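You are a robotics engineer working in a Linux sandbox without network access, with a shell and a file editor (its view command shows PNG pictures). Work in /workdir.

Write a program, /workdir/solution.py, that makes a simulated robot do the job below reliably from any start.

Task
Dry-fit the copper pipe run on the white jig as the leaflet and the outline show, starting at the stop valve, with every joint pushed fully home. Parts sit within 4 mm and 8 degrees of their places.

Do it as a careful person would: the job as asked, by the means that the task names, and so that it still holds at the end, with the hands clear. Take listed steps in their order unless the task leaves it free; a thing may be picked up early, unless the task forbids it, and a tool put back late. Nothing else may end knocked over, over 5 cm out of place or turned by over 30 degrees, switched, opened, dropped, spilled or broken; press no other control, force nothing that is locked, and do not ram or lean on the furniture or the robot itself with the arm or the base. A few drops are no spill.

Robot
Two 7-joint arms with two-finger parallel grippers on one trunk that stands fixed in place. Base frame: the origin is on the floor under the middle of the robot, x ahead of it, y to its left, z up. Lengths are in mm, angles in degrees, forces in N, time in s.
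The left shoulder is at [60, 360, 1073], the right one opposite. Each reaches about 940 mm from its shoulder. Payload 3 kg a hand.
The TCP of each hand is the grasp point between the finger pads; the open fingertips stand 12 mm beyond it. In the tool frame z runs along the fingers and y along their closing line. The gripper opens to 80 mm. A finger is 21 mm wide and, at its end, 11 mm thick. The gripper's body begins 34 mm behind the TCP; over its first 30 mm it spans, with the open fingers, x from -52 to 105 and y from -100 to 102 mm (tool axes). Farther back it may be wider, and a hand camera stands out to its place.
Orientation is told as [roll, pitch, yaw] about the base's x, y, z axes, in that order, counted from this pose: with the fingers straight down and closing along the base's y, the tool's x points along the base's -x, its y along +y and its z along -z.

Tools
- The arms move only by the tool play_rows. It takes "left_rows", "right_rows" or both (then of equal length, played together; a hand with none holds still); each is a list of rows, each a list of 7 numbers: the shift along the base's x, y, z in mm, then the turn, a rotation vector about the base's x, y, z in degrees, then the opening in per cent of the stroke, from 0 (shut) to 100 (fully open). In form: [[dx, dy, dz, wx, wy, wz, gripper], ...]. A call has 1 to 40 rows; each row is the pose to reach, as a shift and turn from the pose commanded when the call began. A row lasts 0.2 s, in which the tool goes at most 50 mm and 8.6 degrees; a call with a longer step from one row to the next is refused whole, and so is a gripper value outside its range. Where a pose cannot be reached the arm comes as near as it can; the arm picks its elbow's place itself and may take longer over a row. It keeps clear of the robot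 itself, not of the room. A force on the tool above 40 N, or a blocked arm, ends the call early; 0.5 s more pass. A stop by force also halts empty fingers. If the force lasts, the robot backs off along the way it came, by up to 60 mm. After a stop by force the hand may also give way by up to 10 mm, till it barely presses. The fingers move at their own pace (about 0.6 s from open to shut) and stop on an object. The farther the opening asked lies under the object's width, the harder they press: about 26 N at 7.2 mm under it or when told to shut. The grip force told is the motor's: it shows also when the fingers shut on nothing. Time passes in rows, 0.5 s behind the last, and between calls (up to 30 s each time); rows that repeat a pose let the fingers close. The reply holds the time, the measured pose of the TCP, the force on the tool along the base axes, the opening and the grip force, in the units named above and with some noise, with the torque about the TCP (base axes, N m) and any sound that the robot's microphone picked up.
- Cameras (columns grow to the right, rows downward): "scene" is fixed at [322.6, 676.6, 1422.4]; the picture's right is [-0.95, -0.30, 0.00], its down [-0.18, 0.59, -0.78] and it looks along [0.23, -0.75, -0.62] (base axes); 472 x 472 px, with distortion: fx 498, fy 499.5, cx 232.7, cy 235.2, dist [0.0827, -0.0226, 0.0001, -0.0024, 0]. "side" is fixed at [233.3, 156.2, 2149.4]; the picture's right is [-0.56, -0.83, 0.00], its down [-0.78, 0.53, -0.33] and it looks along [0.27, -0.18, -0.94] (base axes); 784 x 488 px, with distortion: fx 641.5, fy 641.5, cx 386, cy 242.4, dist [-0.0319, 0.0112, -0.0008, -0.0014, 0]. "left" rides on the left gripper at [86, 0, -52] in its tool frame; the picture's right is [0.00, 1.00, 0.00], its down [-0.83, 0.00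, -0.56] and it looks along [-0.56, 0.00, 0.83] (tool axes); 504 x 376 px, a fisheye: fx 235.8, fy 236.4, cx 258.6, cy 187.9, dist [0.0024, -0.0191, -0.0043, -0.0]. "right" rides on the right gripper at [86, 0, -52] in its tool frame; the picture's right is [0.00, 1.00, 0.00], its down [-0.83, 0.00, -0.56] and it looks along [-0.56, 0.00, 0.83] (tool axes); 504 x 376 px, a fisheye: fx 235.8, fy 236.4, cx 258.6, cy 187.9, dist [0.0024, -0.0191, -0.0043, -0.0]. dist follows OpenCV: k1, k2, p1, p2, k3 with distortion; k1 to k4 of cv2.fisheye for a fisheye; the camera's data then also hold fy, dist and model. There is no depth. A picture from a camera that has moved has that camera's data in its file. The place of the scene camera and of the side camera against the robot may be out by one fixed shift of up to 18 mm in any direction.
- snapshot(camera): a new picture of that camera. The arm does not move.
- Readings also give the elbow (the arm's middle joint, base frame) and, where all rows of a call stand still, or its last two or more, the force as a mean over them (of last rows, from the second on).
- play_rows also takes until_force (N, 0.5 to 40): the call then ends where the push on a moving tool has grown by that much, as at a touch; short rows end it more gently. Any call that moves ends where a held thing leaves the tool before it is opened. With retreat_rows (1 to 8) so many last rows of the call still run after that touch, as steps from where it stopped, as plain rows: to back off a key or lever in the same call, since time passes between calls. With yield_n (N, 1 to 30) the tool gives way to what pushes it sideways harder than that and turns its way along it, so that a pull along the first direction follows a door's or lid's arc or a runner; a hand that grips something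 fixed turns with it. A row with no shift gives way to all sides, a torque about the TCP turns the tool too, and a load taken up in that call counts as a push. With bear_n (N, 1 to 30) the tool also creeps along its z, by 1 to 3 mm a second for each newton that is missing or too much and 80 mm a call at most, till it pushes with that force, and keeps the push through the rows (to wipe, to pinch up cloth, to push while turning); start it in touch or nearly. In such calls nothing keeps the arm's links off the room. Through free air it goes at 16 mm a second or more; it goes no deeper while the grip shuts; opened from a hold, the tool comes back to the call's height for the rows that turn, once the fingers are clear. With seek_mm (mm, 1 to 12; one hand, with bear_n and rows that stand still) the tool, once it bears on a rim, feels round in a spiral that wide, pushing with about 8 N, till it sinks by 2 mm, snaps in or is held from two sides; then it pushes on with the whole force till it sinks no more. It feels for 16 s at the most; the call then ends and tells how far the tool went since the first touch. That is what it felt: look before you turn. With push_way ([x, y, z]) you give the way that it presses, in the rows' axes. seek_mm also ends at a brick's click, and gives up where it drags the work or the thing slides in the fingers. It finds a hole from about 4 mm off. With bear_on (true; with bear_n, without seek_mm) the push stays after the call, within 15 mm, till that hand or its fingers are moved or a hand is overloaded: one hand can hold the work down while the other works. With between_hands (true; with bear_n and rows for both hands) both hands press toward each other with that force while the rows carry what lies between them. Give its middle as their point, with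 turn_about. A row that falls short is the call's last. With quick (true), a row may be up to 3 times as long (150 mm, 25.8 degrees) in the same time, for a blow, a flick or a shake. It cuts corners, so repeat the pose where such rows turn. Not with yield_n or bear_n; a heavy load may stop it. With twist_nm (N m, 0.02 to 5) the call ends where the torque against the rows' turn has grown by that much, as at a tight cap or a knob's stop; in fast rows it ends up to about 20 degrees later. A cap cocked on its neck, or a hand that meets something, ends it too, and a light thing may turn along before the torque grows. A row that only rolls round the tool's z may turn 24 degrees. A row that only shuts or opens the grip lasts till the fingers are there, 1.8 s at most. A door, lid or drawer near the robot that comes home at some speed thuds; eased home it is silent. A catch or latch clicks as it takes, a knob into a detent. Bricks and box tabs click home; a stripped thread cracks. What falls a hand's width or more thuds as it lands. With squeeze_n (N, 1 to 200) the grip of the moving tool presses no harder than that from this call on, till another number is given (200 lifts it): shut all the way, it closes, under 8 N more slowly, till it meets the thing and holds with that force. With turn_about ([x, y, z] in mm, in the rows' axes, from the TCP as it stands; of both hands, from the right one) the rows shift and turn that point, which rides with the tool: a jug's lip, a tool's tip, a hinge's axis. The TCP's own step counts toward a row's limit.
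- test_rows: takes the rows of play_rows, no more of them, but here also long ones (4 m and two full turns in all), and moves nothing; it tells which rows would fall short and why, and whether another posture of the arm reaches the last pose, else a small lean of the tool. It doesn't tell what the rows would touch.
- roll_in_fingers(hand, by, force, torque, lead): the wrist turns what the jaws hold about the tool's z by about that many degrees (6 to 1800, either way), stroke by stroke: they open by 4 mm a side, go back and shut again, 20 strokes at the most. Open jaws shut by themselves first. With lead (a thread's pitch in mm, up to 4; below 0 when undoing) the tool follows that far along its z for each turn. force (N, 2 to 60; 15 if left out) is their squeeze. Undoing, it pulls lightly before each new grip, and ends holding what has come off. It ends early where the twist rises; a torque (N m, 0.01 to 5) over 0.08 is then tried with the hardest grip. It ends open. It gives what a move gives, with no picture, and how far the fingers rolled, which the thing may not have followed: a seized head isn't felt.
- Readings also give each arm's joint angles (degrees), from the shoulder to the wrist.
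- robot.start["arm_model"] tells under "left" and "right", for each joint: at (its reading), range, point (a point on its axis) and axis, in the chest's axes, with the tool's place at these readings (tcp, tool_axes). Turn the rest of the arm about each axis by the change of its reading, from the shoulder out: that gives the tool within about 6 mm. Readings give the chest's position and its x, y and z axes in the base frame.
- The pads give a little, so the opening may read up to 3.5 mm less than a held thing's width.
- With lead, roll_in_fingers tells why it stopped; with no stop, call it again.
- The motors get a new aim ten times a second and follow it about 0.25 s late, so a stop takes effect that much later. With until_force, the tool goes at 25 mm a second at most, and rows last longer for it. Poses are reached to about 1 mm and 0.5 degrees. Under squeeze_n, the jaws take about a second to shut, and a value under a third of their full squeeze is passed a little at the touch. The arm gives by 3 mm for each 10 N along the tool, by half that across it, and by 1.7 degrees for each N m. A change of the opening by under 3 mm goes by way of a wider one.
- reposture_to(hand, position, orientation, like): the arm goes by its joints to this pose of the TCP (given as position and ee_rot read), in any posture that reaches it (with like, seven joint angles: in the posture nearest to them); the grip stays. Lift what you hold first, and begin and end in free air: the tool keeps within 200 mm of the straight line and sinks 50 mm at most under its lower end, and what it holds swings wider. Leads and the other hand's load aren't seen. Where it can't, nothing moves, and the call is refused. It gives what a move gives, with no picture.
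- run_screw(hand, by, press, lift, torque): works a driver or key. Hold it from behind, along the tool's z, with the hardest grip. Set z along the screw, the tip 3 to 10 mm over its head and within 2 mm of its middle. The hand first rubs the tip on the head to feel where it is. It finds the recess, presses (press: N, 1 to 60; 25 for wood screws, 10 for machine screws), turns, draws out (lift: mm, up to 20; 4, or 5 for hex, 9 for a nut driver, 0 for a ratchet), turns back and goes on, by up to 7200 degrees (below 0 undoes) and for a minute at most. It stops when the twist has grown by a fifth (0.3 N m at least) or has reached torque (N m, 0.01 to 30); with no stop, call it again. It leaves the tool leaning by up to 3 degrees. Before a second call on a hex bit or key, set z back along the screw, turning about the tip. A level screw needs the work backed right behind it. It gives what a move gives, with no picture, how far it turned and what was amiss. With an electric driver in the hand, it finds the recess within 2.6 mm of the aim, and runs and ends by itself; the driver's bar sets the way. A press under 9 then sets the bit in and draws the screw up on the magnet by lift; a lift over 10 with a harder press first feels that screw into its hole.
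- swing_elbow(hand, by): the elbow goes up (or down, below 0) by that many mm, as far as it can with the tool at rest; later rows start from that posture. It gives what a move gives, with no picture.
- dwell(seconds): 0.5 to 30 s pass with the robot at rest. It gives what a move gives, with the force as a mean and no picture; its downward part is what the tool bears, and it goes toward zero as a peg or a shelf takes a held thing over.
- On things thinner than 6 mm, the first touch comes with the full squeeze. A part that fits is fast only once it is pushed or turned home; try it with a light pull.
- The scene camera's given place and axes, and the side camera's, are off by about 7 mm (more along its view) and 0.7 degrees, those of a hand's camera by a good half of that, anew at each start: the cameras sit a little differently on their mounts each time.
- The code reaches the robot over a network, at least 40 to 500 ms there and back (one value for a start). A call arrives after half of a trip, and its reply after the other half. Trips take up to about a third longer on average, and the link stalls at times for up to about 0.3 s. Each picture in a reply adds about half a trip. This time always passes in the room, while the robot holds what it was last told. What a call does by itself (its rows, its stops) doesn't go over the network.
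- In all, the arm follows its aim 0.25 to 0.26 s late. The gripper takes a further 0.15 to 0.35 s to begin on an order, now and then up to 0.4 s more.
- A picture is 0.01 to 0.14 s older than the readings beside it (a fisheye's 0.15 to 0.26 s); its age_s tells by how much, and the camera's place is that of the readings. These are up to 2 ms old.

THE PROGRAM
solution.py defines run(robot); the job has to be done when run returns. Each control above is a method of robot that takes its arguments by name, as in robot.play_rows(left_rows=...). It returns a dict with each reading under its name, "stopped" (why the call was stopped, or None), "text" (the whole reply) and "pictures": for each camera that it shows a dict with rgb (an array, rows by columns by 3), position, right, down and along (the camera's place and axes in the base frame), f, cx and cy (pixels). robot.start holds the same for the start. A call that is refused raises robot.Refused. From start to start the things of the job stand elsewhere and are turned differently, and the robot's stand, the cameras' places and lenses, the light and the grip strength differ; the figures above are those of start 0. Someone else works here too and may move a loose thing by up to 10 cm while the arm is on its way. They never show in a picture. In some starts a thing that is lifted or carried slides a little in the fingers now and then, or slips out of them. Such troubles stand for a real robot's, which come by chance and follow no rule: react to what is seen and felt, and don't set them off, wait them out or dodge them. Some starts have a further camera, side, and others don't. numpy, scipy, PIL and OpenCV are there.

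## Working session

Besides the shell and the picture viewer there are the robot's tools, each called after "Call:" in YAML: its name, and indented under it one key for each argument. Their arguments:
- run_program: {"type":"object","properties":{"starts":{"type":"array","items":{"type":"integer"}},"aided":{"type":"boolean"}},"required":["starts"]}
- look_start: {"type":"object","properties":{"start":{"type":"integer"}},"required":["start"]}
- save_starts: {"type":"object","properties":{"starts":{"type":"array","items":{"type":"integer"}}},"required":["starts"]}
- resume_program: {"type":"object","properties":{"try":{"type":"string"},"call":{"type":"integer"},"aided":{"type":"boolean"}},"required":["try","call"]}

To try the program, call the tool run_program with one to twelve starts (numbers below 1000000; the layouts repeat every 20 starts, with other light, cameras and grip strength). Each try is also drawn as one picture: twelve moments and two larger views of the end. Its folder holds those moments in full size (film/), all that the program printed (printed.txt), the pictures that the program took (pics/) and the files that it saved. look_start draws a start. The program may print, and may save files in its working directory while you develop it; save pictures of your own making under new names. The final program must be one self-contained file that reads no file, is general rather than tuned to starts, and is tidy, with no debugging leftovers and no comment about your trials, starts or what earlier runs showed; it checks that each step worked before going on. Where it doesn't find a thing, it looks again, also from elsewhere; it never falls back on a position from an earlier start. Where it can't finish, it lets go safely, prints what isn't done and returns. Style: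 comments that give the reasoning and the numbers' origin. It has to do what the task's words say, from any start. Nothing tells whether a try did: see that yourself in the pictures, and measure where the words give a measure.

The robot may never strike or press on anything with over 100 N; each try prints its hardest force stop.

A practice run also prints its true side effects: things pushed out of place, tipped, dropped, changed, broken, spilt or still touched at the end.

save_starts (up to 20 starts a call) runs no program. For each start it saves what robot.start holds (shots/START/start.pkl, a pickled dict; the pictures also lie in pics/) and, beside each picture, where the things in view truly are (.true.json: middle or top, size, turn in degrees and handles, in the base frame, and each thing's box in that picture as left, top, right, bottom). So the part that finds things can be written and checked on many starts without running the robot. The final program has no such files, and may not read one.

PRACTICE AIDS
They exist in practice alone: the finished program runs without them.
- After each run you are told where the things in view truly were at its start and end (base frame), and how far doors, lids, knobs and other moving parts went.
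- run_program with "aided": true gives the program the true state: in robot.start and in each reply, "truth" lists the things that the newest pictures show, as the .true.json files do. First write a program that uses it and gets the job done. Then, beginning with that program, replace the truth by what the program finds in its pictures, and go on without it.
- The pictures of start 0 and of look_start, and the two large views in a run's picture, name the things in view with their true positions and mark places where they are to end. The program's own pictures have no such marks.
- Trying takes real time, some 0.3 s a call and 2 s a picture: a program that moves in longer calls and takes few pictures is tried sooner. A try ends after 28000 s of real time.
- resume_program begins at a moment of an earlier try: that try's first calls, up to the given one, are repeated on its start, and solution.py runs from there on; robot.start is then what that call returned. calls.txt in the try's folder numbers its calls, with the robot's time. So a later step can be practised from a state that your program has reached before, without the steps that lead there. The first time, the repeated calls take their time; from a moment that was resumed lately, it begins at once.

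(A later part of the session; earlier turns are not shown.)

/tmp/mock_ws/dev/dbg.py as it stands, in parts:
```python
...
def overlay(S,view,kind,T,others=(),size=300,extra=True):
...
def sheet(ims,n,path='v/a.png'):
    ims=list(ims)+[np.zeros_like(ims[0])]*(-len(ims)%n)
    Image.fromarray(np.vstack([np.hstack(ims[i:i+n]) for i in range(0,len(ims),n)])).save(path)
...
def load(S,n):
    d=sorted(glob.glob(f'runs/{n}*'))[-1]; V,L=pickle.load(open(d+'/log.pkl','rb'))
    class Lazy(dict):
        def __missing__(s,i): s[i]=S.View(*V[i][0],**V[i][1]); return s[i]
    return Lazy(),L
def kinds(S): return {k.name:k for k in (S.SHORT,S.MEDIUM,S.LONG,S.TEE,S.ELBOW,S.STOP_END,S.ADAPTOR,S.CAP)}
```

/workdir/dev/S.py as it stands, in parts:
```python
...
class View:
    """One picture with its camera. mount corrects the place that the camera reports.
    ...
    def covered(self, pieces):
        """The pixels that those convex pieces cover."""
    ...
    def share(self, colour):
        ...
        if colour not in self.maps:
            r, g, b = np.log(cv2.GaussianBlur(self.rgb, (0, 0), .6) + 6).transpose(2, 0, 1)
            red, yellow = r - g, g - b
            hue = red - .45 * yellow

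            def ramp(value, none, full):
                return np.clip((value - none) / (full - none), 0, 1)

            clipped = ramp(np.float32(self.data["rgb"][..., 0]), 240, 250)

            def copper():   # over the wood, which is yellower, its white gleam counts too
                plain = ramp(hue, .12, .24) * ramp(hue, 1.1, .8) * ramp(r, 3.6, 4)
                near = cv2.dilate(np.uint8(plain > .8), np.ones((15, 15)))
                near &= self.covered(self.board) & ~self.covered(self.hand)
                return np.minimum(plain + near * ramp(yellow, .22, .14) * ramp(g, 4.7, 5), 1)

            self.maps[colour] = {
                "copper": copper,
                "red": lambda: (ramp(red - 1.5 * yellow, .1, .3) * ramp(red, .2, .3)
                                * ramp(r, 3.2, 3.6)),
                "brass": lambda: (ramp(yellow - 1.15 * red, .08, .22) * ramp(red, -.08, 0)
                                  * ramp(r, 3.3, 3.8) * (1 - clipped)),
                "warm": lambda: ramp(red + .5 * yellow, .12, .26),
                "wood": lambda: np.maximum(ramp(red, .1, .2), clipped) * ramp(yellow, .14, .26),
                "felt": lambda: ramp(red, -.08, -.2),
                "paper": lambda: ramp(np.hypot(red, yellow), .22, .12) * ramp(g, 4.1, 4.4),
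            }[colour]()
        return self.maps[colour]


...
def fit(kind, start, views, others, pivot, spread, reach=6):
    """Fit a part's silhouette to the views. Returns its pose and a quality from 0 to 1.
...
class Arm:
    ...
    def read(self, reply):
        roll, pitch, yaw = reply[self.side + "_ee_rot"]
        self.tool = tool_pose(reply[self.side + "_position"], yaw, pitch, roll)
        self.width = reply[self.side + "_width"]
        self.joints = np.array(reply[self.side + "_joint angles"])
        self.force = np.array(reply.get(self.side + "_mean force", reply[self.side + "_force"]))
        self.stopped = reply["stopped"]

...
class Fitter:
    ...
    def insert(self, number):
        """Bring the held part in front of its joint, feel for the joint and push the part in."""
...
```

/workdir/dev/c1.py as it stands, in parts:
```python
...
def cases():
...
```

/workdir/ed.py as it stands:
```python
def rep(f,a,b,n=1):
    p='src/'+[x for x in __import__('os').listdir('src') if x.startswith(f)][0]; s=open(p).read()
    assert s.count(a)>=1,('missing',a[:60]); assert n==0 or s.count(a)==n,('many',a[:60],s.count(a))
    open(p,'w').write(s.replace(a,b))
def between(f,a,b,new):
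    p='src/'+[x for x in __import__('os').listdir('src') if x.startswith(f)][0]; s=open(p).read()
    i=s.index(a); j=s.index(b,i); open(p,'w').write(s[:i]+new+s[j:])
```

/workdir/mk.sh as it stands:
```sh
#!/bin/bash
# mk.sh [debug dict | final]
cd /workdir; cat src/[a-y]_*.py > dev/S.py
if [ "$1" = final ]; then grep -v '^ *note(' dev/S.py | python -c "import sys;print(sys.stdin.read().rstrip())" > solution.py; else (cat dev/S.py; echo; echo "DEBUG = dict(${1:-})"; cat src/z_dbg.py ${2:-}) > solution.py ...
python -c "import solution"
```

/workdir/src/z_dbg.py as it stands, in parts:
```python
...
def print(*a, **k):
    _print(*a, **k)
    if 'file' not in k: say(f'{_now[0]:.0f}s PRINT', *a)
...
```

```bash
cd /workdir && cat src/f_site.py src/g_plan.py; cat dev/c1.py; cat dev/dbg.py
```

```text
# ------------------------------------------------------------------ what is where

CORNERS = np.array(list(itertools.product((0, 1), repeat=3)))
# Rise, roll and pitch of a part that has come to lie on a rail, a saddle or another part.
TIPPED = [(5, 0, 0), (14, 0, 0), *((rise, *turn) for rise, a in ((4, 10), (10, 22))
                                   for turn in ((a, 0), (-a, 0), (0, a), (0, -a)))]


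class Part:
    def __init__(self, kind, T):
        self.kind, self.T = kind, T
        self.relays = 0         # how often it was laid down for a new grip

    def pieces(self):
        return [carry(self.T, p) for p in self.kind.pieces]

    def middle(self):
        return carry(self.T, self.kind.middle)

    def points(self, scale=1):
        """Some points on it, spread out from its middle by that factor."""
        return self.middle() + scale * (carry(self.T, self.kind.cloud[::5]) - self.middle())


def grid(low, high, step=3):
    axes = [np.linspace(a, b, int((b - a) / step) + 2) for a, b in zip(low, high)]
    return np.stack(np.meshgrid(*axes), -1).reshape(-1, 3)


class Site:
    """The work place as last seen: jig, kit board, wall, leaflet and parts."""

    def __init__(self, jig):
        self.jig = jig
        self.boards = [(jig, *PLATE)]   # frame on its top, low and high corner
        self.walls = [NEAREST_WALL]
        self.loose, self.placed = [], {}
        self.misses = []                # tool poses where a grasp or a move failed, each with a radius
        self.ghosts = []                # parts that a closer look didn't bear out
        self.valve = [carry(jig, piece) for piece in VALVE]
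        self.valve_socket = carry(jig @ level(0, 0, AXIS, 90), lathe([(88, AXIS), (120, AXIS)]))
        saddle = np.vstack([grid((-3, 12, 0), (3, 16, 15)), grid((-3, -16, 0), (3, -12, 15))])
        self.fixed = np.vstack([carry(jig @ level(x, y, 0, a), saddle) for x, y, a in SADDLES]
                               + [carry(jig, grid(p[0], p[-1], 7)) for p in VALVE])

    def kit(self):
        """The kit board's corners, if it is known, a little wider for parts on its edge."""
        return [carry(frame, box((*(low - 10), 0), (*(high + 10), 0)))
                for frame, low, high in self.boards[1:]]

    def add_rails(self):
        """Round parts come between two rails, 32 mm long and 6 mm high, which stay behind.

        The rails all run as the pipes lie. They sit up to 7 mm off the part's middle, a pipe's
        toward the middle of the board. One mm more in height covers the calibration's error.
        """
        ways = [p.T[:3, 0] for p in self.loose if p.kind.is_pipe]
        way = max(ways, key=lambda w: sum(abs(w @ other) for other in ways), default=self.jig[:3, 0])
        for part in (p for p in self.loose if p.kind.is_round):
            frame = level(*part.T[:2, 3], self.ground(part.T[:3, 3]), heading(way))
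            inward = np.sign(carry(inv(frame), self.boards[-1][0][:3, 3])[0])
            ends = sorted((23 * inward, -(11 if part.kind.is_pipe else 23) * inward))
            rails = [grid((ends[0], y, 7), (ends[1], y + 5, 7)) for y in (12, -17)]
            self.fixed = np.vstack([self.fixed, carry(frame, np.vstack(rails))])

    def ground(self, points):
        height = np.full(np.shape(points)[:-1], self.jig[2, 3] - TABLE_TO_JIG)
        for frame, low, high in self.boards:
            xy = carry(inv(frame), points)[..., :2]
            height[((xy > low) & (xy < high)).all(-1)] = frame[2, 3]
        return height

    def lay(self, kind, xy, yaw, dip=None):
        """The pose of a part that lies at xy; on flat ground, unless its dip is given."""
        tilt = pose(turn=(0, kind.dips[0] if dip is None else dip, 0))
        rest = -carry(tilt, np.vstack(kind.pieces))[:, 2].min()
        return level(*xy, self.ground(np.r_[xy, 0]) + rest, yaw) @ tilt

    def stand(self, kind, xy):
        """The two poses of a small part that has fallen and stands on end at xy."""
        return [pose((*xy, self.ground(np.r_[xy, 0]) + kind.nose), (0, a, 0)) for a in (90, -90)]

    def drawn(self, number):
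        """The place of a step's part on the outline."""
        step = STEPS[number]
        return self.jig @ level(step.x, step.y, AXIS, step.yaw)

    def saddle(self, number):
        """The middle of the saddle that a step's part lies in; None if it isn't a pipe."""
        step = STEPS[number]
        x, y, _ = min(SADDLES, key=lambda s: np.hypot(s[0] - step.x, s[1] - step.y))
        return carry(self.jig, (x, y, AXIS)) if step.kind.is_pipe else None

    def way(self, number):
        """The direction in which a step's part is pushed home."""
        return (self.jig @ level(0, 0, 0, STEPS[number].push))[:3, 0]

    def astray(self, number, point):
        """How far a placed part has carried the point from where the outline has it."""
        if number not in self.placed:
            return np.zeros(3)      # the valve is fixed
        return (carry(self.placed[number].T @ inv(self.drawn(number)), point) - point) * (1, 1, 0)

    def goal(self, number):
        """Where a step's part is at home, in line with the part that it joins."""
        step, drawn = STEPS[number], self.drawn(number)
        mouth = drawn[:3, 3] + self.way(number) * (step.kind.nose - step.kind.depth)
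        return shifted(drawn, self.astray(step.joins, mouth))

    def others(self, part):
        """The pieces of all coloured things near the part."""
        near = [p for p in [*self.loose, *self.placed.values()]
                if p is not part and norm(p.middle() - part.middle()) < 190]
        return [piece for p in near for piece in p.pieces()] + [self.valve_socket]

    def obstacles(self, but=()):
        """Points on everything but those parts, each with the room (4th column) to leave to it."""
        clouds = [(self.fixed, .8)] + [(carry(p.T, p.kind.cloud), room) for parts, room in
                                       ((self.placed.values(), 1), (self.loose, 2.5))
                                       for p in parts if p not in but]
        return np.vstack([np.c_[points, np.full(len(points), room)] for points, room in clouds])

    def clearance(self, T, gap, obstacles):
        """The least spare room round the hand at T; below 0 it would be too close."""
        boxes = hand_boxes(gap)
        corners = carry(T, boxes[:, CORNERS, range(3)].reshape(-1, 3))
        room = [(corners[:, 2] - self.ground(corners)).min() - 1.2]
        room += [((corners - point) @ normal).min() - 6 for point, normal, end in self.walls
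                 if T[1, 3] > end - 130]
        if min(room) >= 0:
            near = obstacles[(abs(obstacles[:, :2] - T[:2, 3]) < 130).all(1)]
            local = carry(inv(T), near[:, :3])[:, None]
            beyond = np.maximum(boxes[:, 0] - local, local - boxes[:, 1])
            apart = norm(np.maximum(beyond, 0), axis=2) + np.minimum(beyond.max(2), 0)  # < 0 inside
            room.append((apart.min(1) - near[:, 3]).min(initial=50))
        return min(room)

    def cost(self, arm, T, gaps, obstacles, slack=0):
        """How unwelcome it is for that arm to stand at T, with the fingers at each of the gaps.

        None if it can't. slack is how many mm of the margins may be used up.
        """
        strain = arm.strain(T, slack)
        # The wrist's housing and the forearm's end reach about 100 mm from the wrist's centre.
        # A hand that leans far twists the forearm, which then bulges out farther.
        bulge = 120 - 4 * slack + 3 * max(0, lean(T) - 35)
        if strain is None or any((arm.wrist(T)[0] - w.point) @ w.normal < bulge for w in self.walls):
            return None
        room = np.inf
        for gap in gaps:
            room = min(room, self.clearance(T, min(gap, 80), obstacles) + slack)
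            if room < 0:
                return None
        missed = sum(norm(T[:3, 3] - M[:3, 3]) < near and norm(turn_between(T, M)) < 15
                     for M, near in self.misses)
        return strain + .5 / (1 + room) + 2 * missed

    def inland(self, point):
        """The nearest place where a hand may turn freely, clear of wall, leaflet and valve."""
        point = np.array(point)
        for wall in [Wall(carry(self.jig, (0, 130, 0)), -self.jig[:3, 1]), *self.walls]:
            away = unit(wall.normal * (1, 1, 0))
            point += away * max(0, 140 - (point - wall.point) @ away)
        return point


def resting_pose(site, part, views):
    """What a loose part really is and how it rests, by close views; and that fit's quality."""
    kind, others = part.kind, site.others(part)

    def merit(found):   # the outline of a small round part is much the same end for end
        mouth = np.clip(.1 * hollowness(views, kind, found[0]), -.2, .2) if kind.is_small else 0
        return found[1] * filling(views[0], kind, found[0]) ** .5 + mouth

    def flat(T, yaw=0, slide=0):
        dip = min(kind.dips, key=lambda d: abs(np.sin(np.radians(d)) + T[2, 0]))
        return site.lay(kind, carry(T, (slide, 0, 0))[:2], heading(T[:3, 0]) + yaw, dip)

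    def slid(T, rise=2):
        return fit(kind, T, views, others, levelled(T), (10, 10, rise, .1, .1, 20), 7)

    def free(T):
        return fit(kind, T, views, others, T @ pose(kind.middle), lying(kind, 3), 5)

    starts = [flat(part.T, yaw) for yaw in (range(0, 360, 45) if kind.is_small else (0, -7, 7))]
    starts += [flat(part.T, 0, slide) for slide in (-9, 9) if kind.is_pipe]
    T, quality = max(map(slid, starts), key=merit)
    starts = [T] + [shifted(T, rise * UP) @ pose(turn=(roll, pitch, 0))
                    for rise, roll, pitch in TIPPED if quality < .65 and not (roll and kind.is_round)]
    tipped, better = free(max(map(free, starts), key=lambda found: found[1])[0])
    if len(kind.dips) > 1:      # the free fit tells which of them it has
        T, quality = slid(flat(tipped))
    # A tee's or an elbow's tilt is seen to 3 degrees. A round part counts as tipped, or as
    # lying on something, only if that fits clearly better.
    if (better > quality + .08 or abs(flat(T)[2, 3] - T[2, 3]) > 3
            or not kind.is_round and norm(turn_between(flat(tipped), tipped)) > 5):
        T, quality = tipped, better
    else:
        T, _ = fit(kind, flat(T), views, others, flat(T), (3, 3, .1, .1, .1, 5), 2)
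    if kind.is_small:   # standing on end it looks much the same, but shows no mouth at its side
        doubt = .06 * max(hollowness(views, kind, T), .5)
        T, quality = max([(T, quality), *(slid(S, .5) for S in site.stand(kind, T[:2, 3]))],
                         key=lambda found: found[1] - doubt * on_end(found[0]))
    # From afar, a gleam can hide a pipe's end or a tee's third socket.
    rivals = [(other, *fit(other, T @ move, views, others, T, lying(other, 1), 4))
              for other, move in lookalikes(kind)]
    note("measured", quality, better)
    kind, T, quality = max([(kind, T, quality), *(r for r in rivals if r[2] > .5)],
                           key=lambda r: r[2] * sum(filling(view, *r[:2]) for view in views))
    return Part(kind, T), quality


# ------------------------------------------------------------------ choosing a grasp

# tool is the tool's pose in the part's frame.
Grasp = namedtuple("Grasp", "tool width cost covers")
SPARE = 11      # the fingers open this much wider than the part to come and go
START_GAP = 3.5     # between the two ends, before a push
PLAY = .5       # how far a pipe may lie aside in its saddle, which has 1 mm to spare each way


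def grasps(kind):
    """Every grip of the part, from both sides, leaning in several ways.

    The pads are centred 3.4 mm beyond the TCP; shallower grips keep the tips off rails.
    """
    for grip in kind.grips:
        rolls = (0,) if kind.is_round or grip.square else (0, 8, -8)
        rises = (3.4, 5) if grip.square else (3.4, 5, 6.5, 8)
        for side, pitch, roll, rise in itertools.product((90, -90), (0, 10, -10, 20, -20, 28, -28),
                                                         rolls, rises):
            tool = tool_pose((grip.x, grip.y, 0), grip.across + side, pitch, roll) @ pose((0, 0, -rise))
            # the camera sees what lies on its side of the fingers far better
            hidden = carry(inv(tool), kind.middle)[0] < -10
            yield Grasp(tool, grip.width, grip.cost + 1.5 * hidden + (rise - 3.4) / 3, grip.covers)


def pushers(point, way):
    """Costs and tool poses in which the shut fingers, going that way, touch the point.

    Their tips are 21 mm square and best reach 7 mm below it. They never lead, as they would
    lift the part. A finger's back is flat only near its tip, so it pushes upright and from higher up.
    """
    for yaw, pitch, roll, depth in itertools.product((0, 90, 180, 270), (0, 10, -10, 20, -20, 28, -28),
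                                                     (0, 8, -8), (7, 3, -2.5)):
        tool = tool_pose(point, heading(way) + yaw, pitch, roll) @ pose((0, 0, depth - 12))
        side, back, lead = way @ tool[:3, :3]
        if lead < .02 and (abs(back) < .5 or lead > -.02 and depth < 0):
            # leaning over a sleeve of 12.5 mm radius, they touch it a little sooner
            sooner = (10.5 + 12.5) / np.hypot(side, back) - 12.5
            yield lean(tool) / 15 + (7 - depth) / 10, shifted(tool, -way * sooner)


def likenesses(kind, T):
    """Poses that the part can't be told from T in: round ones may roll, pipes swap ends.

    Rolled by more than 16 degrees, the hand's body would come down on the parts beside.
    """
    rolls = (0, 7, -7, 11.5, -11.5, 16, -16) if kind.is_round else (0,)
    if kind is ADAPTOR:     # it has to end up resting on a flat of its hexagon
        rolls = (0, 8, -8)
    return [T @ level(0, 0, 0, yaw) @ pose(turn=(roll, 0, 0))
            for yaw in ((0, 180) if kind.is_pipe else (0,)) for roll in rolls]


def stance(site, arm, kind, T, grasp, obstacles, slack=0):
    """Cost and tool pose for taking or leaving a part at T with that grasp, or None."""
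    gaps = grasp.width + SPARE, grasp.width
    tools = [S @ grasp.tool for S in likenesses(kind, T) if S[:3, 0] @ T[:3, 0] > 0]
    return cheapest((plus(site.cost(arm, tool, gaps, obstacles, slack), lean(tool) / 15), tool)
                    for tool in tools)


def approach(site, arm, number, held, width, obstacles, slack=0):
    """Cost and tool pose at home for pushing a step's part all the way in, or None.

    held is the tool's pose in the part's frame.
    """
    kind, way, options = STEPS[number].kind, site.way(number), []
    for home in (S @ held for S in likenesses(kind, site.goal(number))):
        cost = 0
        for back, gaps in ((0, (width, width + 7)), (kind.depth + START_GAP + 1, [width]),
                           (kind.depth / 2, [width])):
            here = site.cost(arm, shifted(home, -way * back), gaps, obstacles, slack)
            if here is None:
                break
            cost = max(cost, here)
        else:
            options.append((cost + lean(home) / 10, home))
    return cheapest(options)


import sys;sys.path.insert(0,'dev')
import S,re,glob,pickle; from dbg import *
from numpy.linalg import norm,inv
K=kinds(S)
def cases():
    out=[]
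    for d in sorted(glob.glob('runs/03[1-9]_start*/log.pkl')+glob.glob('runs/029_start*/log.pkl')+glob.glob('runs/04*_start*/log.pkl')):
        run=d.split('/')[1]; V,L=pickle.load(open(d,'rb')); jig=[e for e in L if e['who']=='cal'][-1]['r'][0]
        board=next((v[0][4] for v in V[24:] if len(v[0])>4 and len(v[0][4])),None)
        if board is None: continue
        for line in open(d.replace('log.pkl','trace.txt')):
            m=re.match(r'\s*(seen|hold) (\S+) (\S+).*# (\d+)(?: true \[(.*?)\])?',line)
            if not m: continue
            e=dict(L[int(m[4])]); a=list(V[e['views'][0]][0]); a=a[:4]+[board]
            if e['who'] not in('inspect','check_hold'): continue
            true=None
            if m[5] and m[1]=='seen':
                st=S.STEPS[int(m[2])]; true=S.carry(jig@S.level(st.x,st.y,S.AXIS,st.yaw),st.kind.middle)+np.array(m[5].split(),float)
            if m[5] and m[1]=='hold': true=S.carry(e['start'],K[e['kind']].middle)+e['pivot'][:3,:3]@np.array(m[5].split(),float)
            out.append(dict(e,run=run,args=a,true=true,idx=int(m[4])))
    return out
if __name__=='__main__':
    C=cases(); print(len(C)); pickle.dump(C,open('/tmp/cases.pkl','wb'))
import numpy as np, cv2
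from PIL import Image
def overlay(S,view,kind,T,others=(),size=300,extra=True):
    pts,uv,n=S.outline(view,[S.carry(T,p) for p in kind.pieces],others)
    al=view.project(S.carry(T,kind.cloud)); lo,hi=al.min(0),al.max(0); c=(lo+hi)/2; h=max(hi-lo)/2*1.15+8; k=size/2/h
    M=np.array([[k,0,size/2-k*c[0]],[0,k,size/2-k*c[1]]])
    im=cv2.warpAffine(np.ascontiguousarray(view.data['rgb']),M,(size,size),flags=cv2.INTER_CUBIC)
    for p in uv@M[:,:2].T+M[:,2]: cv2.circle(im,(int(p[0]*16),int(p[1]*16)),10,(0,255,255),-1,cv2.LINE_AA,4)
    if not extra: return im
    m=cv2.warpAffine(view.share(kind.colour),M,(size,size))
    return np.vstack([im,np.repeat((m*255).astype(np.uint8)[...,None],3,2)])
def sheet(ims,n,path='v/a.png'):
    ims=list(ims)+[np.zeros_like(ims[0])]*(-len(ims)%n)
    Image.fromarray(np.vstack([np.hstack(ims[i:i+n]) for i in range(0,len(ims),n)])).save(path)
def show(S,T):
    from scipy.spatial.transform import Rotation
    return np.r_[T[:3,3],Rotation.from_matrix(T[:3,:3]).as_euler('xyz',degrees=True)].round(2).tolist()
import pickle,glob
def load(S,n):
    d=sorted(glob.glob(f'runs/{n}*'))[-1]; V,L=pickle.load(open(d+'/log.pkl','rb'))
    class Lazy(dict):
        def __missing__(s,i): s[i]=S.View(*V[i][0],**V[i][1]); return s[i]
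    return Lazy(),L
def kinds(S): return {k.name:k for k in (S.SHORT,S.MEDIUM,S.LONG,S.TEE,S.ELBOW,S.STOP_END,S.ADAPTOR,S.CAP)}
```

```bash
cd /workdir && cat src/e_arm.py src/z_dbg.py
```

```text
# ------------------------------------------------------------------ the arms

def hand_boxes(gap):
    """The hand as boxes (low corner, high corner) in the tool frame, fingers gap apart.

    The sizes are the data sheet's, split up by the hand's shape: the body tapers and is only
    62 mm thick, the camera stands out on a stalk, and a finger thickens toward its root.
    """
    g = gap / 2
    finger = [((-10.5, g, -6), (10.5, g + 12, 12)), ((-10.5, g, -18), (10.5, g + 20, -6)),
              ((-11, g, -34), (11, g + 27, -18))]
    other = [((a[0], -b[1], a[2]), (b[0], -a[1], b[2])) for a, b in finger]
    return np.array(finger + other + [((-31, -97, -110), (31, 97, -34)),
                                      ((-31, -103, -110), (31, 103, -66)),
                                      ((-55, -45, -200), (55, 45, -48)),
                                      ((30, -25, -100), (106, 25, -45))], float)


CAMERA = pose((86, 0, -52))     # a hand camera's place in the tool frame
LOOKS_ALONG = np.array([-.56, 0, .83])


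class Arm:
    """One arm with its gripper and camera."""

    def __init__(self, robot, side):
        self.robot, self.side = robot, side
        self.chest = pose(robot.start["chest position"])
        self.chest[:3, :3] = np.transpose(robot.start["chest axes"])
        self.model = {key: np.array(value) for key, value in robot.start["arm_model"][side].items()}
        self.shoulder = carry(self.chest, self.model["point"][0])
        self.outward = np.sign(self.shoulder[1])
        self.wall = NEAREST_WALL
        self.mount, self.white = np.eye(4), np.ones(3)
        self.read(robot.start)
        self.aim, self.opening = self.tool, min(self.width, 80)

    def read(self, reply):
        roll, pitch, yaw = reply[self.side + "_ee_rot"]
        self.tool = tool_pose(reply[self.side + "_position"], yaw, pitch, roll)
        self.width = reply[self.side + "_width"]
        self.joints = np.array(reply[self.side + "_joint angles"])
        self.force = np.array(reply.get(self.side + "_mean force", reply[self.side + "_force"]))
        self.stopped = reply["stopped"]

    def chain(self, joints):
        """At those joint angles: the tool's pose, its motion for a degree of each, elbow and wrist."""
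        model, T, axes, points = self.model, self.chest, [], []
        for point, axis, turn in zip(model["point"], unit(model["axis"]), joints - model["at"]):
            axes.append(T[:3, :3] @ axis)
            points.append(carry(T, point))
            T = T @ pose(point, axis * turn) @ pose(-point)
        T = T @ pose(model["tcp"])
        T[:3, :3] = T[:3, :3] @ model["tool_axes"].T
        return T, np.c_[np.radians(np.cross(axes, T[:3, 3] - points)), axes].T, points[3:5]

    def follow(self, joints, T):
        """The joints at the nearby pose T. The robot gets there by turning them least."""
        for _ in range(3):
            S, motion, _ = self.chain(joints)
            error = np.r_[(T - S)[:3, 3], turn_between(S, T)]
            joints = joints + motion.T @ np.linalg.solve(motion @ motion.T + .002 * np.eye(6), error)
        return joints

    def slouch(self, joints):
        """How far a posture is from a good one.

        Good is the arm in one upright plane (third and fifth joint at 0) and no joint near its
        end. But the housings of elbow and wrist reach 110 mm to the side and drift on the way,
        so they are to keep 210 and 135 mm from the wall.
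        """
        low, high = self.model["range"].T
        cramped = np.maximum(12 - np.minimum(joints - low, high - joints), 0)
        close = np.maximum((210, 135) - (self.chain(joints)[2] - self.wall.point) @ self.wall.normal, 0)
        return norm([joints[2] / 12, joints[4] / 20, *close / (8, 2.5), *cramped / 2])

    def wrist(self, T):
        """The wrist's centre and the hand's turn against the arm, in a good posture.

        By the arm model the centre lies 207 mm behind the TCP and 88 mm toward the forearm,
        and the last joint has the middle of its range at 45 degrees of turn inward.
        """
        back = T[:3, 3] - 207 * T[:3, 2]
        out = back - self.shoulder - 200 * UP
        out = unit(out - T[:3, 2] * (out @ T[:3, 2]))
        turn = np.degrees(np.arctan2(-out @ T[:3, 1], -out @ T[:3, 0]))
        return back - 88 * out, wrap(turn + 45 * self.outward)

    def strain(self, T, slack=0):
        """0 for an easy pose, growing toward the limits, None beyond them.

        Upper arm and forearm are 327 and 393 mm long; the last joint turns 164 degrees. With
        the hand in line with the forearm, the wrist has to flail for small turns; past that
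        line, the forearm has to twist right round.
        """
        centre, turn = self.wrist(T)
        reach = centre - self.shoulder
        stretch = norm(reach)
        if not 230 < stretch < 706 + 4 * slack or abs(turn) > 145 + 4 * slack:
            return None
        # the forearm's axis points 12 degrees below the line from elbow to wrist
        forearm = np.degrees(np.arccos(-reach[2] / stretch)
                             - np.arccos((393 ** 2 - 327 ** 2 + stretch ** 2) / (786 * stretch))) - 12
        bend = forearm - np.degrees(np.arctan2(T[:2, 2] @ unit(reach[:2]), -T[2, 2]))
        if bend < -15:
            return None
        return (max(0, stretch - 670, 280 - stretch) / 20 + max(0, abs(turn) - 100) / 60
                + max(0, 18 - bend) / 8)

    def play(self, path, still=2, **options):
        """Run through the poses of path, one a row. Returns whether a touch ended it."""
        rows = [[*(T[:3, 3] - self.aim[:3, 3]), *turn_between(self.aim, T), self.opening / .8]
                for T in [*path] + [path[-1]] * still]
        try:
            self.read(self.robot.play_rows(**{self.side + "_rows": np.array(rows).tolist()}, **options))
        except self.robot.Refused as refusal:
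            raise Trouble(f"a move was refused: {refusal}")
        if self.stopped and "until_force" in options and "on the tool changed" in self.stopped:
            # the robot's own aim now lies on the rows' line, as far along as the tool got
            way = unit(path[-1][:3, 3] - self.aim[:3, 3])
            self.aim = shifted(self.aim, way * ((self.tool - self.aim)[:3, 3] @ way))
            return True
        self.aim = path[-1]
        self.check_arrival()
        return False

    def check_arrival(self):
        if (self.stopped or norm((self.tool - self.aim)[:3, 3]) > 12
                or norm(turn_between(self.tool, self.aim)) > 5):
            self.aim = self.tool
            raise Trouble(f"the {self.side} arm didn't get there: {self.stopped or 'out of reach'}")

    def line(self, T, pace, spin=0):
        """Rows straight to T at pace mm each; spin is a turn about z that they must include."""
        start = self.aim
        shift = T[:3, 3] - start[:3, 3]
        rest = turn_between(start, level(0, 0, 0, -spin) @ T)
        count = int(max(norm(shift) / pace, (abs(spin) + norm(rest)) / 7)) + 1
        path = []
        for t in np.arange(1, count + 1) / count:
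            path.append(level(0, 0, 0, spin * t) @ pose(turn=rest * t) @ start)
            path[-1][:3, 3] = start[:3, 3] + shift * t
        return path

    def move(self, T, pace=35, **options):
        """Straight to T, in calls of under 40 rows. Returns whether a touch ended it."""
        path = self.line(T, pace)
        return any(self.play(part, **options) for part in np.array_split(path, len(path) // 36 + 1))

    def sweep(self, T, spin=0):
        """A long move through free air. It halts to right the elbow before that drifts far."""
        path = self.line(T, 35, spin)
        while path:
            joints, count, least = self.joints, 0, self.slouch(self.joints)
            while count < min(len(path), 36) and (now := self.slouch(joints)) < max(least + 1, 4):
                joints, count, least = self.follow(joints, path[count]), count + 1, min(least, now)
            self.play(path[:count])
            path = path[count:]
            self.right_elbow()

    def right_elbow(self):
        """With the tool at rest, swing the elbow to where the arm slouches least."""
        here, options = self.chain(self.joints)[0], [(self.slouch(self.joints) - .6, [])]
        for sense in (1, -1):
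            trail, way = [self.joints], None
            for _ in range(21):
                free = np.linalg.svd(self.chain(trail[-1])[1])[2][-1]    # it doesn't move the tool
                way = sense * free if way is None else np.sign(free @ way) * free
                trail = [*trail, self.follow(trail[-1] + 4 * way, here)]
                options.append((self.slouch(trail[-1]) + .02 * len(trail), trail[1:]))
        # The joints go evenly to their aim. Over 7 of those steps the tool strays by under 5 mm.
        with suppress(self.robot.Refused):
            for like in cheapest(options)[1][::-7][::-1]:
                self.reposture(self.aim, like)

    def reposture(self, T, like):
        angles = Rotation.from_matrix((T @ DOWNWARD)[:3, :3]).as_euler("xyz", degrees=True)
        self.read(self.robot.reposture_to(hand=self.side, position=T[:3, 3].tolist(),
                                          orientation=angles.tolist(), like=like.tolist()))
        self.aim = T
        self.check_arrival()

    def untwist(self):
        """A limb that has twisted past a quarter turn only gets back by a swing through free air."""
        if abs(self.joints[[2, 4]]).max() > 100:
            with suppress(Trouble):
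                self.move(shifted(self.aim, 150 * UP))
            # a good posture with the hand upright, 440 mm ahead of the shoulder and 260 inward
            like = np.array([30, -5, 0, 127, 0, 58, 30])
            with suppress(self.robot.Refused):
                self.reposture(self.chain(like)[0], like)

    def settle(self, T, point=(0, 0, 0), within=.35, tries=4):
        """Go to T and take out what the joints' friction leaves, as seen at point (tool frame)."""
        self.move(T, pace=20)
        for _ in range(tries):
            turn = turn_between(self.tool, T)
            if norm(carry(T, point) - carry(self.tool, point)) < within and norm(turn) < .5:
                break
            aim = pose(turn=.7 * turn) @ self.aim
            aim[:3, 3] = self.aim[:3, 3] + .7 * (T[:3, 3] - self.tool[:3, 3])
            self.play([aim])

    def feel(self, shift, force, pace=1):
        """Move by shift till the push grows by force. Returns whether it did.

        A stop takes 0.25 s, so at 1 mm a row the push passes the limit by about 4 N.
        """
        return self.move(shifted(self.aim, shift), pace, still=1, until_force=force)

    def creep(self, T, way, force):
        """Go that way in steps of 0.6 mm till abreast of T, or till the push has grown by force.

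        Read at rest, the force is good to 0.3 N, and a step adds no more than about 2 N.
        """
        self.play([self.aim], still=3)
        rest = self.force
        for _ in range(50):
            if (T - self.tool)[:3, 3] @ way < .5 or (rest - self.force) @ way > force:
                break
            self.play([shifted(self.aim, .6 * way)], still=3)

    def open_to(self, gap):
        if abs(gap - self.opening) > .1:
            self.opening = gap
            self.play([self.aim], still=3)

    def hand(self):
        """The fingers and the body as they stand, for leaving them out of a picture."""
        boxes = hand_boxes(self.width)[:7]
        boxes[6, 1, 2] -= 5     # the body's edge is rounded, so the camera sees a little farther
        return [carry(self.tool, box(*b)) for b in boxes]

    def look(self, board=()):
        # a fisheye's picture is a quarter of a second old, so the arm must have come to rest
        self.read(self.robot.dwell(seconds=.5))
        shots = []
        # The exposure flickers from picture to picture, and clipped red spoils the hues.
        while len(shots) < 3 and all(clipped > .015 for clipped, _ in shots):
            data = self.robot.snapshot(camera=self.side)["pictures"][self.side]
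            shots.append((np.mean((data["rgb"][..., 0] > 252) & (data["rgb"][..., 2] < 170)), data))
        return View(cheapest(shots)[1], self.mount, self.white, self.hand(), board)

    def shut(self):
        """Slowly first, as fingers at full speed would kick loose parts out of their joints."""
        self.opening = 0
        self.play([self.aim], still=7, squeeze_n=7)
        self.play([self.aim], still=2, squeeze_n=200)

    def relax(self, way):
        """Stop pushing that way, without moving."""
        self.play([shifted(self.aim, way * ((self.tool - self.aim)[:3, 3] @ way))])

    def release(self, gap):
        """Open to that gap, and draw the fingers out along themselves; wider if they catch."""
        out = self.aim @ pose((0, 0, -32))
        for extra in (0, 4, 8):
            self.open_to(min(gap + extra, 80))
            if not self.move(out, 3, still=0, until_force=10):
                return
            self.move(self.aim @ pose((0, 0, 2)), still=0)
        raise Trouble("the fingers are caught")



# ===== development hooks
import pickle, time, traceback, sys
LOG = []; _me = [None]; _truth = [[]]
def _fmt(T): return np.r_[T[:3, 3], Rotation.from_matrix(T[:3, :3]).as_euler('xyz', degrees=True)].round(1).tolist()
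def _fmt_tool(T): return _fmt(T @ DOWNWARD)
def _s(a):
    if isinstance(a, np.ndarray): return str(_fmt(a) if a.shape == (4, 4) else a.round(1).tolist()).replace(',', '')
    return f'{a:.2f}' if isinstance(a, (float, np.floating)) else str(a)
def _true_of(kind, point):
    key = kind.name.split()[0] if kind.is_pipe else kind.name.split()[-1]
    c = [t for t in _truth[0] if key in t['name'].split() and 'centre' in t]
    return min(c, key=lambda t: norm(np.array(t['centre']) - point), default=None)
_out = open('trace.txt', 'w')
def say(*a): print(*map(_s, a), file=_out, flush=True)
def note(*a):
    extra = []; me = _me[0]
    if a[0] == 'hold':
        T = me.arm.tool @ inv(me.grasp); t = _true_of(me.held.kind, carry(T, me.held.kind.middle)); extra = ['#', len(LOG) - 4]
        if t: extra += ['true', (np.array(t['centre']) - carry(T, me.held.kind.middle)) @ me.arm.tool[:3, :3], t['tilt']]
    if a[0] == 'seen':
        k = STEPS[a[1]].kind; m = carry(me.site.drawn(a[1]), k.middle); t = _true_of(k, m); extra = ['#', len(LOG) - 3]
        if t: extra += ['true', np.array(t['centre']) - m, t['yaw'] % 90]
    say('  ', *a, *extra)
_print = print
def print(*a, **k):
    _print(*a, **k)
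    if 'file' not in k: say(f'{_now[0]:.0f}s PRINT', *a)
_now = [0, 0]; _last = ['']
_read = Arm.read
def _r(self, reply):
    _read(self, reply); _now[0] = reply['time']; _last[0] = reply['text']
    ex = [k for k in reply if 'lean' in k or 'sound' in k or 'heard' in k]
    if ex: say('   !!', reply['time'], {k: reply[k] for k in ex})
    if DEBUG.get('calls'): say('      .', reply['time'], self.side[0], _fmt_tool(self.tool), self.width, reply[self.side + '_force'], (self.stopped or '')[:70], self.joints.round().astype(int).tolist(), np.round(reply[self.side + "_elbow"]))
Arm.read = _r
_vinit = View.__init__
VIEWS = []
def _vi(self, *a, **k):
    _vinit(self, *a, **k); self.id = len(VIEWS); VIEWS.append((a, k))
View.__init__ = _vi
_fit = fit
def fit(kind, start, views, others, pivot, spread, reach=6):
    T, q = _fit(kind, start, views, others, pivot, spread, reach)
    f = sys._getframe(1)
    while f.f_code.co_name.startswith('<'): f = f.f_back
    who = f.f_code.co_name
    if who not in ('take_stock', 'rate'):
        LOG.append(dict(who=who, kind=kind.name, start=start, views=[v.id for v in views], others=[np.float32(o) for o in others], pivot=pivot, spread=spread, reach=reach, T=T, q=q, t=_now[0]))
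        if who in ('pick',): say('   pick #', len(LOG) - 1, q, inv(pivot) @ T @ inv(start) @ pivot)
    return T, q
def _wrap(name, after):
    f = getattr(Fitter, name)
    def g(self, *a, **k):
        t = time.process_time(); r = f(self, *a, **k); s = after(self, r, *a)
        say(f'{_now[0]:.0f}s {name} [{time.process_time() - t:.0f}]', *s)
        return r
    setattr(Fitter, name, g)
def _meas(s, r, p):
    t = _true_of(p.kind, p.middle())
    return (p.kind.name, p.T, LOG[-1]['q'], '#', len(LOG) - 1, *(['true', np.array(t['centre']) - p.middle(), t['yaw'], t['tilt']] if t else []))
_wrap('survey_jig', lambda s, r, a: (s.site.jig, *[x for a in s.arms for x in (a.mount, a.white.round(2).tolist())]))
_wrap('survey_table', lambda s, r, a: (*[x for p, n, e in s.site.walls for x in (carry(inv(s.site.jig), p), n.round(2).tolist(), e - s.site.jig[1, 3])], inv(s.site.jig) @ s.site.boards[1][0], s.site.boards[1][2]))
_wrap('take_stock', lambda s, r, *a: [len(s.site.loose) + len(s.site.placed), 'v', len(VIEWS) - 1] + [f'{p.kind.name[:4]}({p.T[0,3]:.0f},{p.T[1,3]:.0f},{heading(p.T[:3,0]):.0f})' for p in s.site.loose])
_wrap('measure', _meas)
_wrap('plan', lambda s, r, p, n, sl=0: ['no plan'] if r is None else (n, r[0].side, r[1].tool @ DOWNWARD, 'at', r[2] @ DOWNWARD, *(['relay', r[3] @ DOWNWARD] if r[3] is not None else [])))
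_wrap('take', lambda s, r, *a: [s.arm.width, s.grasp @ DOWNWARD])
_wrap('shove', lambda s, r, p: [r, s.focus])
_wrap('lift_out', lambda s, r, p: [p.T])
_wrap('insert', lambda s, r, n: [n])
_wrap('finish', lambda s, r: [])
_wrap('topple', lambda s, r, p: [p.T])
_adj = Fitter.press
def _adj2(self, *a):
    try:
        _adj(self, *a); out = []
        if not _truth[0]: return
        self.robot.snapshot(camera='scene')
        for n in self.site.placed:
            k = STEPS[n].kind; m = carry(level(*(np.round((self.site.jig[:2, 3] - (12, 11)) / 50) * 50 + (12, 11)), 752) @ level(STEPS[n].x, STEPS[n].y, AXIS, STEPS[n].yaw), k.middle); t = _true_of(k, m)
            if t and n > 2 and not k.is_pipe: out.append(f"{n}:({t['centre'][0] - m[0]:.1f},{t['centre'][1] - m[1]:.1f})")
        say('       now', *out)
    except Trouble as e: say('   PRESS FAILED', *a, e); raise
Fitter.press = _adj2
_re = Arm.right_elbow
def _re2(self):
    j = self.joints; _re(self)
    if self.joints is not j and DEBUG.get('elbow'): say('   elbow', self.side[0], j.round().astype(int), self.joints.round().astype(int))
Arm.right_elbow = _re2
_cal = calibrate
def calibrate(jig, shots):
    r = _cal(jig, shots); say('cal', jig, [s[0] for s in shots]); LOG.append(dict(who='cal', jig=jig, shots=shots, r=r)); return r
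class _Robot:
    def __init__(self, robot): self.__dict__['r'] = robot
    def __getattr__(self, k): return getattr(self.r, k)
    def snapshot(self, **k):
        r = self.r.snapshot(**k); t = r.get('truth') or []
        _truth[0] = t if isinstance(t, list) else [x for v in t.values() for x in v]
        return r
def run(robot):
    try:
        _me[0] = Fitter(_Robot(robot)); _me[0].run()
    except Exception as e:
        print(repr(e), [(f.name, f.lineno) for f in traceback.extract_tb(e.__traceback__)][2:]); print(_last[0][:300])
    finally: pickle.dump((VIEWS, LOG), open('log.pkl', 'wb'))
```

```bash
cd /workdir && python - <<'E'
s=open('dev/c1.py').read()
s=s.replace("V,L=pickle.load(open(d,'rb')); jig=[e for e in L if e['who']=='cal'][-1]['r'][0]","V,L=pickle.load(open(d,'rb'))\n        if not any(e['who']=='cal' for e in L): continue\n        jig=[e for e in L if e['who']=='cal'][-1]['r'][0]")
open('dev/c1.py','w').write(s)
E
./mk.sh && time python dev/c1.py; nproc; ls runs | tail -30; grep -n "seen\|PRINT" runs/039_start117/trace.txt | head -20
```

```text
1329
2
027_start19
027_start3
027_start8
028_start0
029_start1
029_start2
029_start5
029_start6
029_start7
029_start8
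030_start5
031_start11
031_start13
031_start16
031_start9
032_start11
033_start13
034_start3
035_start3
036_start10
036_start12
036_start13
036_start4
037_start13
037_start2
038_start13
039_start111
039_start114
039_start115
039_start117
16:   seen 2 0.34 gap -0.36 [1.0 0.4 -0.0 0.0 0.0 0.9] # 19
17:310s PRINT Step 2: the medium pipe isn't in its joint.
34:389s PRINT The medium pipe has slid by 10 mm in the fingers.
39:403s PRINT The medium pipe has slid by 4 mm in the fingers.
41:403s PRINT Step 2: as it sits in the fingers, the medium pipe can't be brought home.
54:483s PRINT The medium pipe has slid by 29 mm in the fingers.
56:483s PRINT Step 2: as it sits in the fingers, the medium pipe can't be brought home.
69:562s PRINT The medium pipe has slid by 21 mm in the fingers.
71:562s PRINT Step 2: as it sits in the fingers, the medium pipe can't be brought home.
94:785s PRINT The medium pipe has slid by 11 mm in the fingers.
96:785s PRINT Step 2: as it sits in the fingers, the medium pipe can't be brought home.
109:867s PRINT The medium pipe has slid by 12 mm in the fingers.
111:874s PRINT Step 2: the left arm didn't get there: out of reach.
124:952s PRINT The medium pipe has slid by 9 mm in the fingers.
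126:952s PRINT Step 2: as it sits in the fingers, the medium pipe can't be brought home.
139:1032s PRINT The medium pipe has slid by 7 mm in the fingers.
143:1047s PRINT Step 2: the medium pipe doesn't sit in the fingers as it was taken.
158:1156s PRINT The medium pipe has slid by 8 mm in the fingers.
160:1156s PRINT Step 2: as it sits in the fingers, the medium pipe can't be brought home.
173:1240s PRINT The medium pipe has slid by 7 mm in the fingers.
real	0m3.374s
user	0m1.404s
sys	0m1.930s
```

```bash
cd /workdir && cat > dev/c2.py <<'E'
import sys;sys.path.insert(0,'dev')
import S,pickle; from dbg import *
from collections import defaultdict
K=kinds(S); C=pickle.load(open('/tmp/cases.pkl','rb'))
by=defaultdict(list)
for c in C: by[c['run'],c['who']].append(c['q'])
for k,v in by.items(): print(k,len(v),np.percentile(v,[0,10,50]).round(2))
low=sorted([c for c in C if c['who']=='inspect'],key=lambda c:c['q'])[:12]
ims=[]
for c in low:
    v=S.View(*c['args']); ims.append(overlay(S,v,K[c['kind']],c['T'],c['others'],250)); print(c['run'],c['idx'],c['kind'],round(c['q'],2))
sheet(ims,6)
E
python dev/c2.py
```

```text
('029_start1', 'check_hold') 18 [0.51 0.74 0.87]
('029_start1', 'inspect') 78 [0.66 0.77 0.86]
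('029_start2', 'check_hold') 20 [0.65 0.78 0.92]
('029_start2', 'inspect') 34 [0.59 0.74 0.85]
('029_start5', 'check_hold') 15 [0.78 0.79 0.9 ]
('029_start5', 'inspect') 79 [0.62 0.76 0.84]
('029_start6', 'check_hold') 16 [0.62 0.7  0.86]
('029_start6', 'inspect') 138 [0.4  0.75 0.83]
('029_start7', 'check_hold') 17 [0.58 0.74 0.91]
('029_start7', 'inspect') 32 [0.65 0.74 0.87]
('029_start8', 'check_hold') 17 [0.6  0.78 0.9 ]
('029_start8', 'inspect') 50 [0.66 0.74 0.84]
('031_start11', 'check_hold') 17 [0.72 0.77 0.94]
('031_start11', 'inspect') 39 [0.64 0.72 0.86]
('031_start13', 'check_hold') 18 [0.67 0.71 0.82]
('031_start13', 'inspect') 118 [0.49 0.72 0.81]
('031_start16', 'check_hold') 20 [0.64 0.65 0.91]
('031_start16', 'inspect') 44 [0.67 0.75 0.86]
('031_start9', 'check_hold') 19 [0.79 0.8  0.95]
('031_start9', 'inspect') 42 [0.66 0.72 0.84]
('034_start3', 'check_hold') 10 [0.55 0.72 0.8 ]
('034_start3', 'inspect') 22 [0.68 0.77 0.87]
('035_start3', 'check_hold') 15 [0.69 0.76 0.9 ]
('035_start3', 'inspect') 21 [0.57 0.73 0.84]
('036_start10', 'check_hold') 18 [0.61 0.7  0.95]
('036_start10', 'inspect') 31 [0.66 0.72 0.82]
('036_start12', 'check_hold') 21 [0.6  0.77 0.88]
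('036_start12', 'inspect') 34 [0.68 0.72 0.85]
('036_start13', 'check_hold') 4 [0.75 0.75 0.78]
('036_start13', 'inspect') 12 [0.62 0.67 0.77]
('036_start4', 'check_hold') 15 [0.7  0.74 0.89]
('036_start4', 'inspect') 28 [0.66 0.77 0.86]
('037_start2', 'check_hold') 22 [0.53 0.61 0.84]
('037_start2', 'inspect') 41 [0.61 0.71 0.84]
('038_start13', 'check_hold') 3 [0.78 0.79 0.86]
('038_start13', 'inspect') 3 [0.56 0.58 0.65]
('039_start111', 'check_hold') 16 [0.61 0.74 0.82]
('039_start111', 'inspect') 33 [0.58 0.71 0.84]
('039_start114', 'check_hold') 37 [0.6  0.69 0.76]
('039_start114', 'inspect') 43 [0.86 0.87 0.94]
('039_start115', 'check_hold') 16 [0.71 0.81 0.92]
('039_start115', 'inspect') 30 [0.72 0.77 0.85]
('039_start117', 'check_hold') 22 [0.01 0.78 0.96]
('039_start117', 'inspect') 1 [0.34 0.34 0.34]
039_start117 19 medium pipe 0.34
029_start6 214 stop end 0.4
031_start13 62 medium pipe 0.49
038_start13 61 medium pipe 0.56
031_start13 455 adaptor 0.56
035_start3 128 tee 0.57
039_start111 431 tee 0.58
029_start6 553 adaptor 0.59
029_start2 439 tee 0.59
031_start13 459 adaptor 0.6
037_start2 815 adaptor 0.61
036_start13 24 medium pipe 0.62
```

View /workdir/v/a.png

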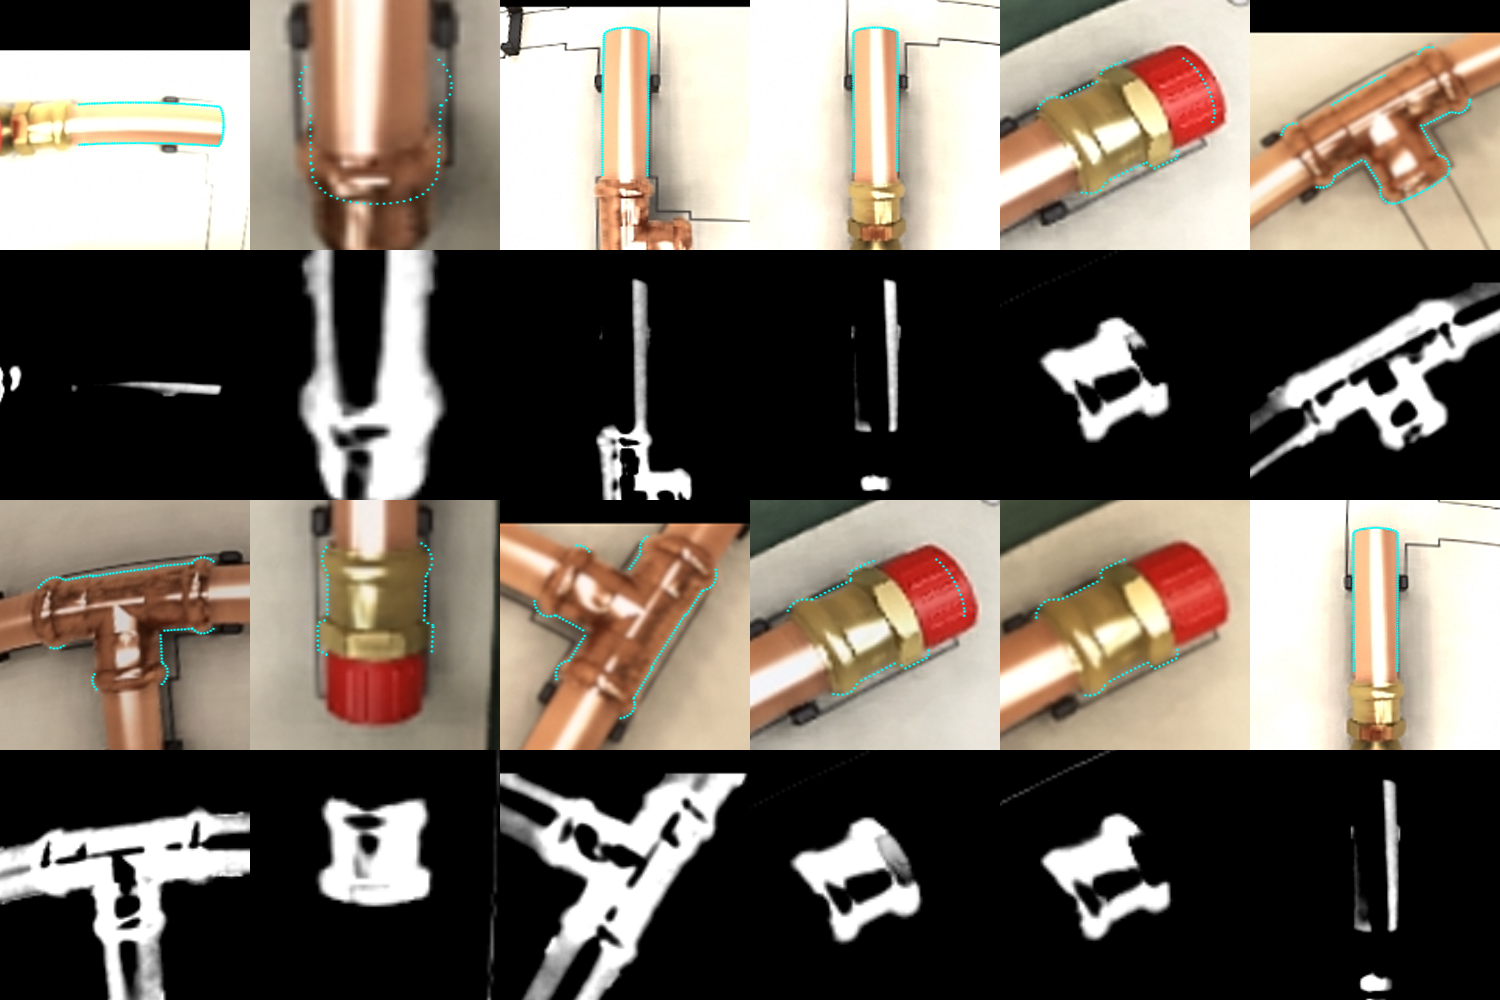

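```bash
cd /workdir && export PYTHONPATH=$PYTHONPATH:/workdir && python - <<'E'
from ed import *
between('c_see','''            clipped = ramp(np.float32(self.data["rgb"][..., 0]), 240, 250)''','''            self.maps[colour] = {''','''            clipped, _, glare = ramp(np.float32(self.data["rgb"]), 240, 250).transpose(2, 0, 1)
            wooden = self.covered(self.board) if self.board else np.ones(r.shape, bool)

            def copper():
                plain = ramp(hue, .12, .24) * ramp(hue, 1.1, .8) * ramp(r, 3.6, 4)
                # over the wood, which is yellower, its white gleam counts too
                near = cv2.dilate(np.uint8(plain > .8), np.ones((15, 15)))
                near &= self.covered(self.board) & ~self.covered(self.hand)
                gleam = near * ramp(yellow, .22, .14) * ramp(g, 4.7, 5)
                # elsewhere no wood can be taken for it, so it may be pale or overexposed
                pale = (ramp(red + .5 * yellow, .12, .24) * np.maximum(ramp(hue, -.02, .04), clipped)
                        * ramp(hue, 1.1, .8) * ramp(r, 4, 4.4) * (1 - glare))
                return np.minimum(plain + np.where(wooden, gleam, pale), 1)

''')
rep('c_see','''* ramp(r, 3.3, 3.8) * (1 - clipped)),''','''* ramp(r, 3.3, 3.8) * (1 - np.where(wooden, clipped, glare))),''')
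E
./mk.sh && cat > dev/c3.py <<'E'
import sys;sys.path.insert(0,'dev')
import S,pickle; from dbg import *
K=kinds(S); C=pickle.load(open('/tmp/cases.pkl','rb'))
low=sorted([c for c in C if c['who']=='inspect'],key=lambda c:c['q'])[:12]
ims=[]
for c in low:
    v=S.View(*c['args']); T,q=S.fit(K[c['kind']],c['start'],[v],c['others'],c['pivot'],c['spread'],c['reach']); ims.append(overlay(S,v,K[c['kind']],T,c['others'],250)); print(c['run'],c['idx'],c['kind'],round(c['q'],2),round(q,2),c['args'][2].round(2))
sheet(ims,6)
E
python dev/c3.py
```

```text
039_start117 19 medium pipe 0.34 0.48 [1.03 1.   0.9 ]
029_start6 214 stop end 0.4 0.43 [1.04 1.   0.92]
031_start13 62 medium pipe 0.49 0.89 [1.06 1.   0.9 ]
038_start13 61 medium pipe 0.56 0.96 [1.06 1.   0.9 ]
031_start13 455 adaptor 0.56 0.56 [1.03 1.   0.93]
035_start3 128 tee 0.57 0.66 [1.07 1.   0.86]
039_start111 431 tee 0.58 0.71 [1.09 1.   0.88]
029_start6 553 adaptor 0.59 0.59 [1.04 1.   0.92]
029_start2 439 tee 0.59 0.83 [1.09 1.   0.85]
031_start13 459 adaptor 0.6 0.6 [1.03 1.   0.93]
037_start2 815 adaptor 0.61 0.61 [1.08 1.   0.85]
036_start13 24 medium pipe 0.62 0.92 [1.06 1.   0.89]
```

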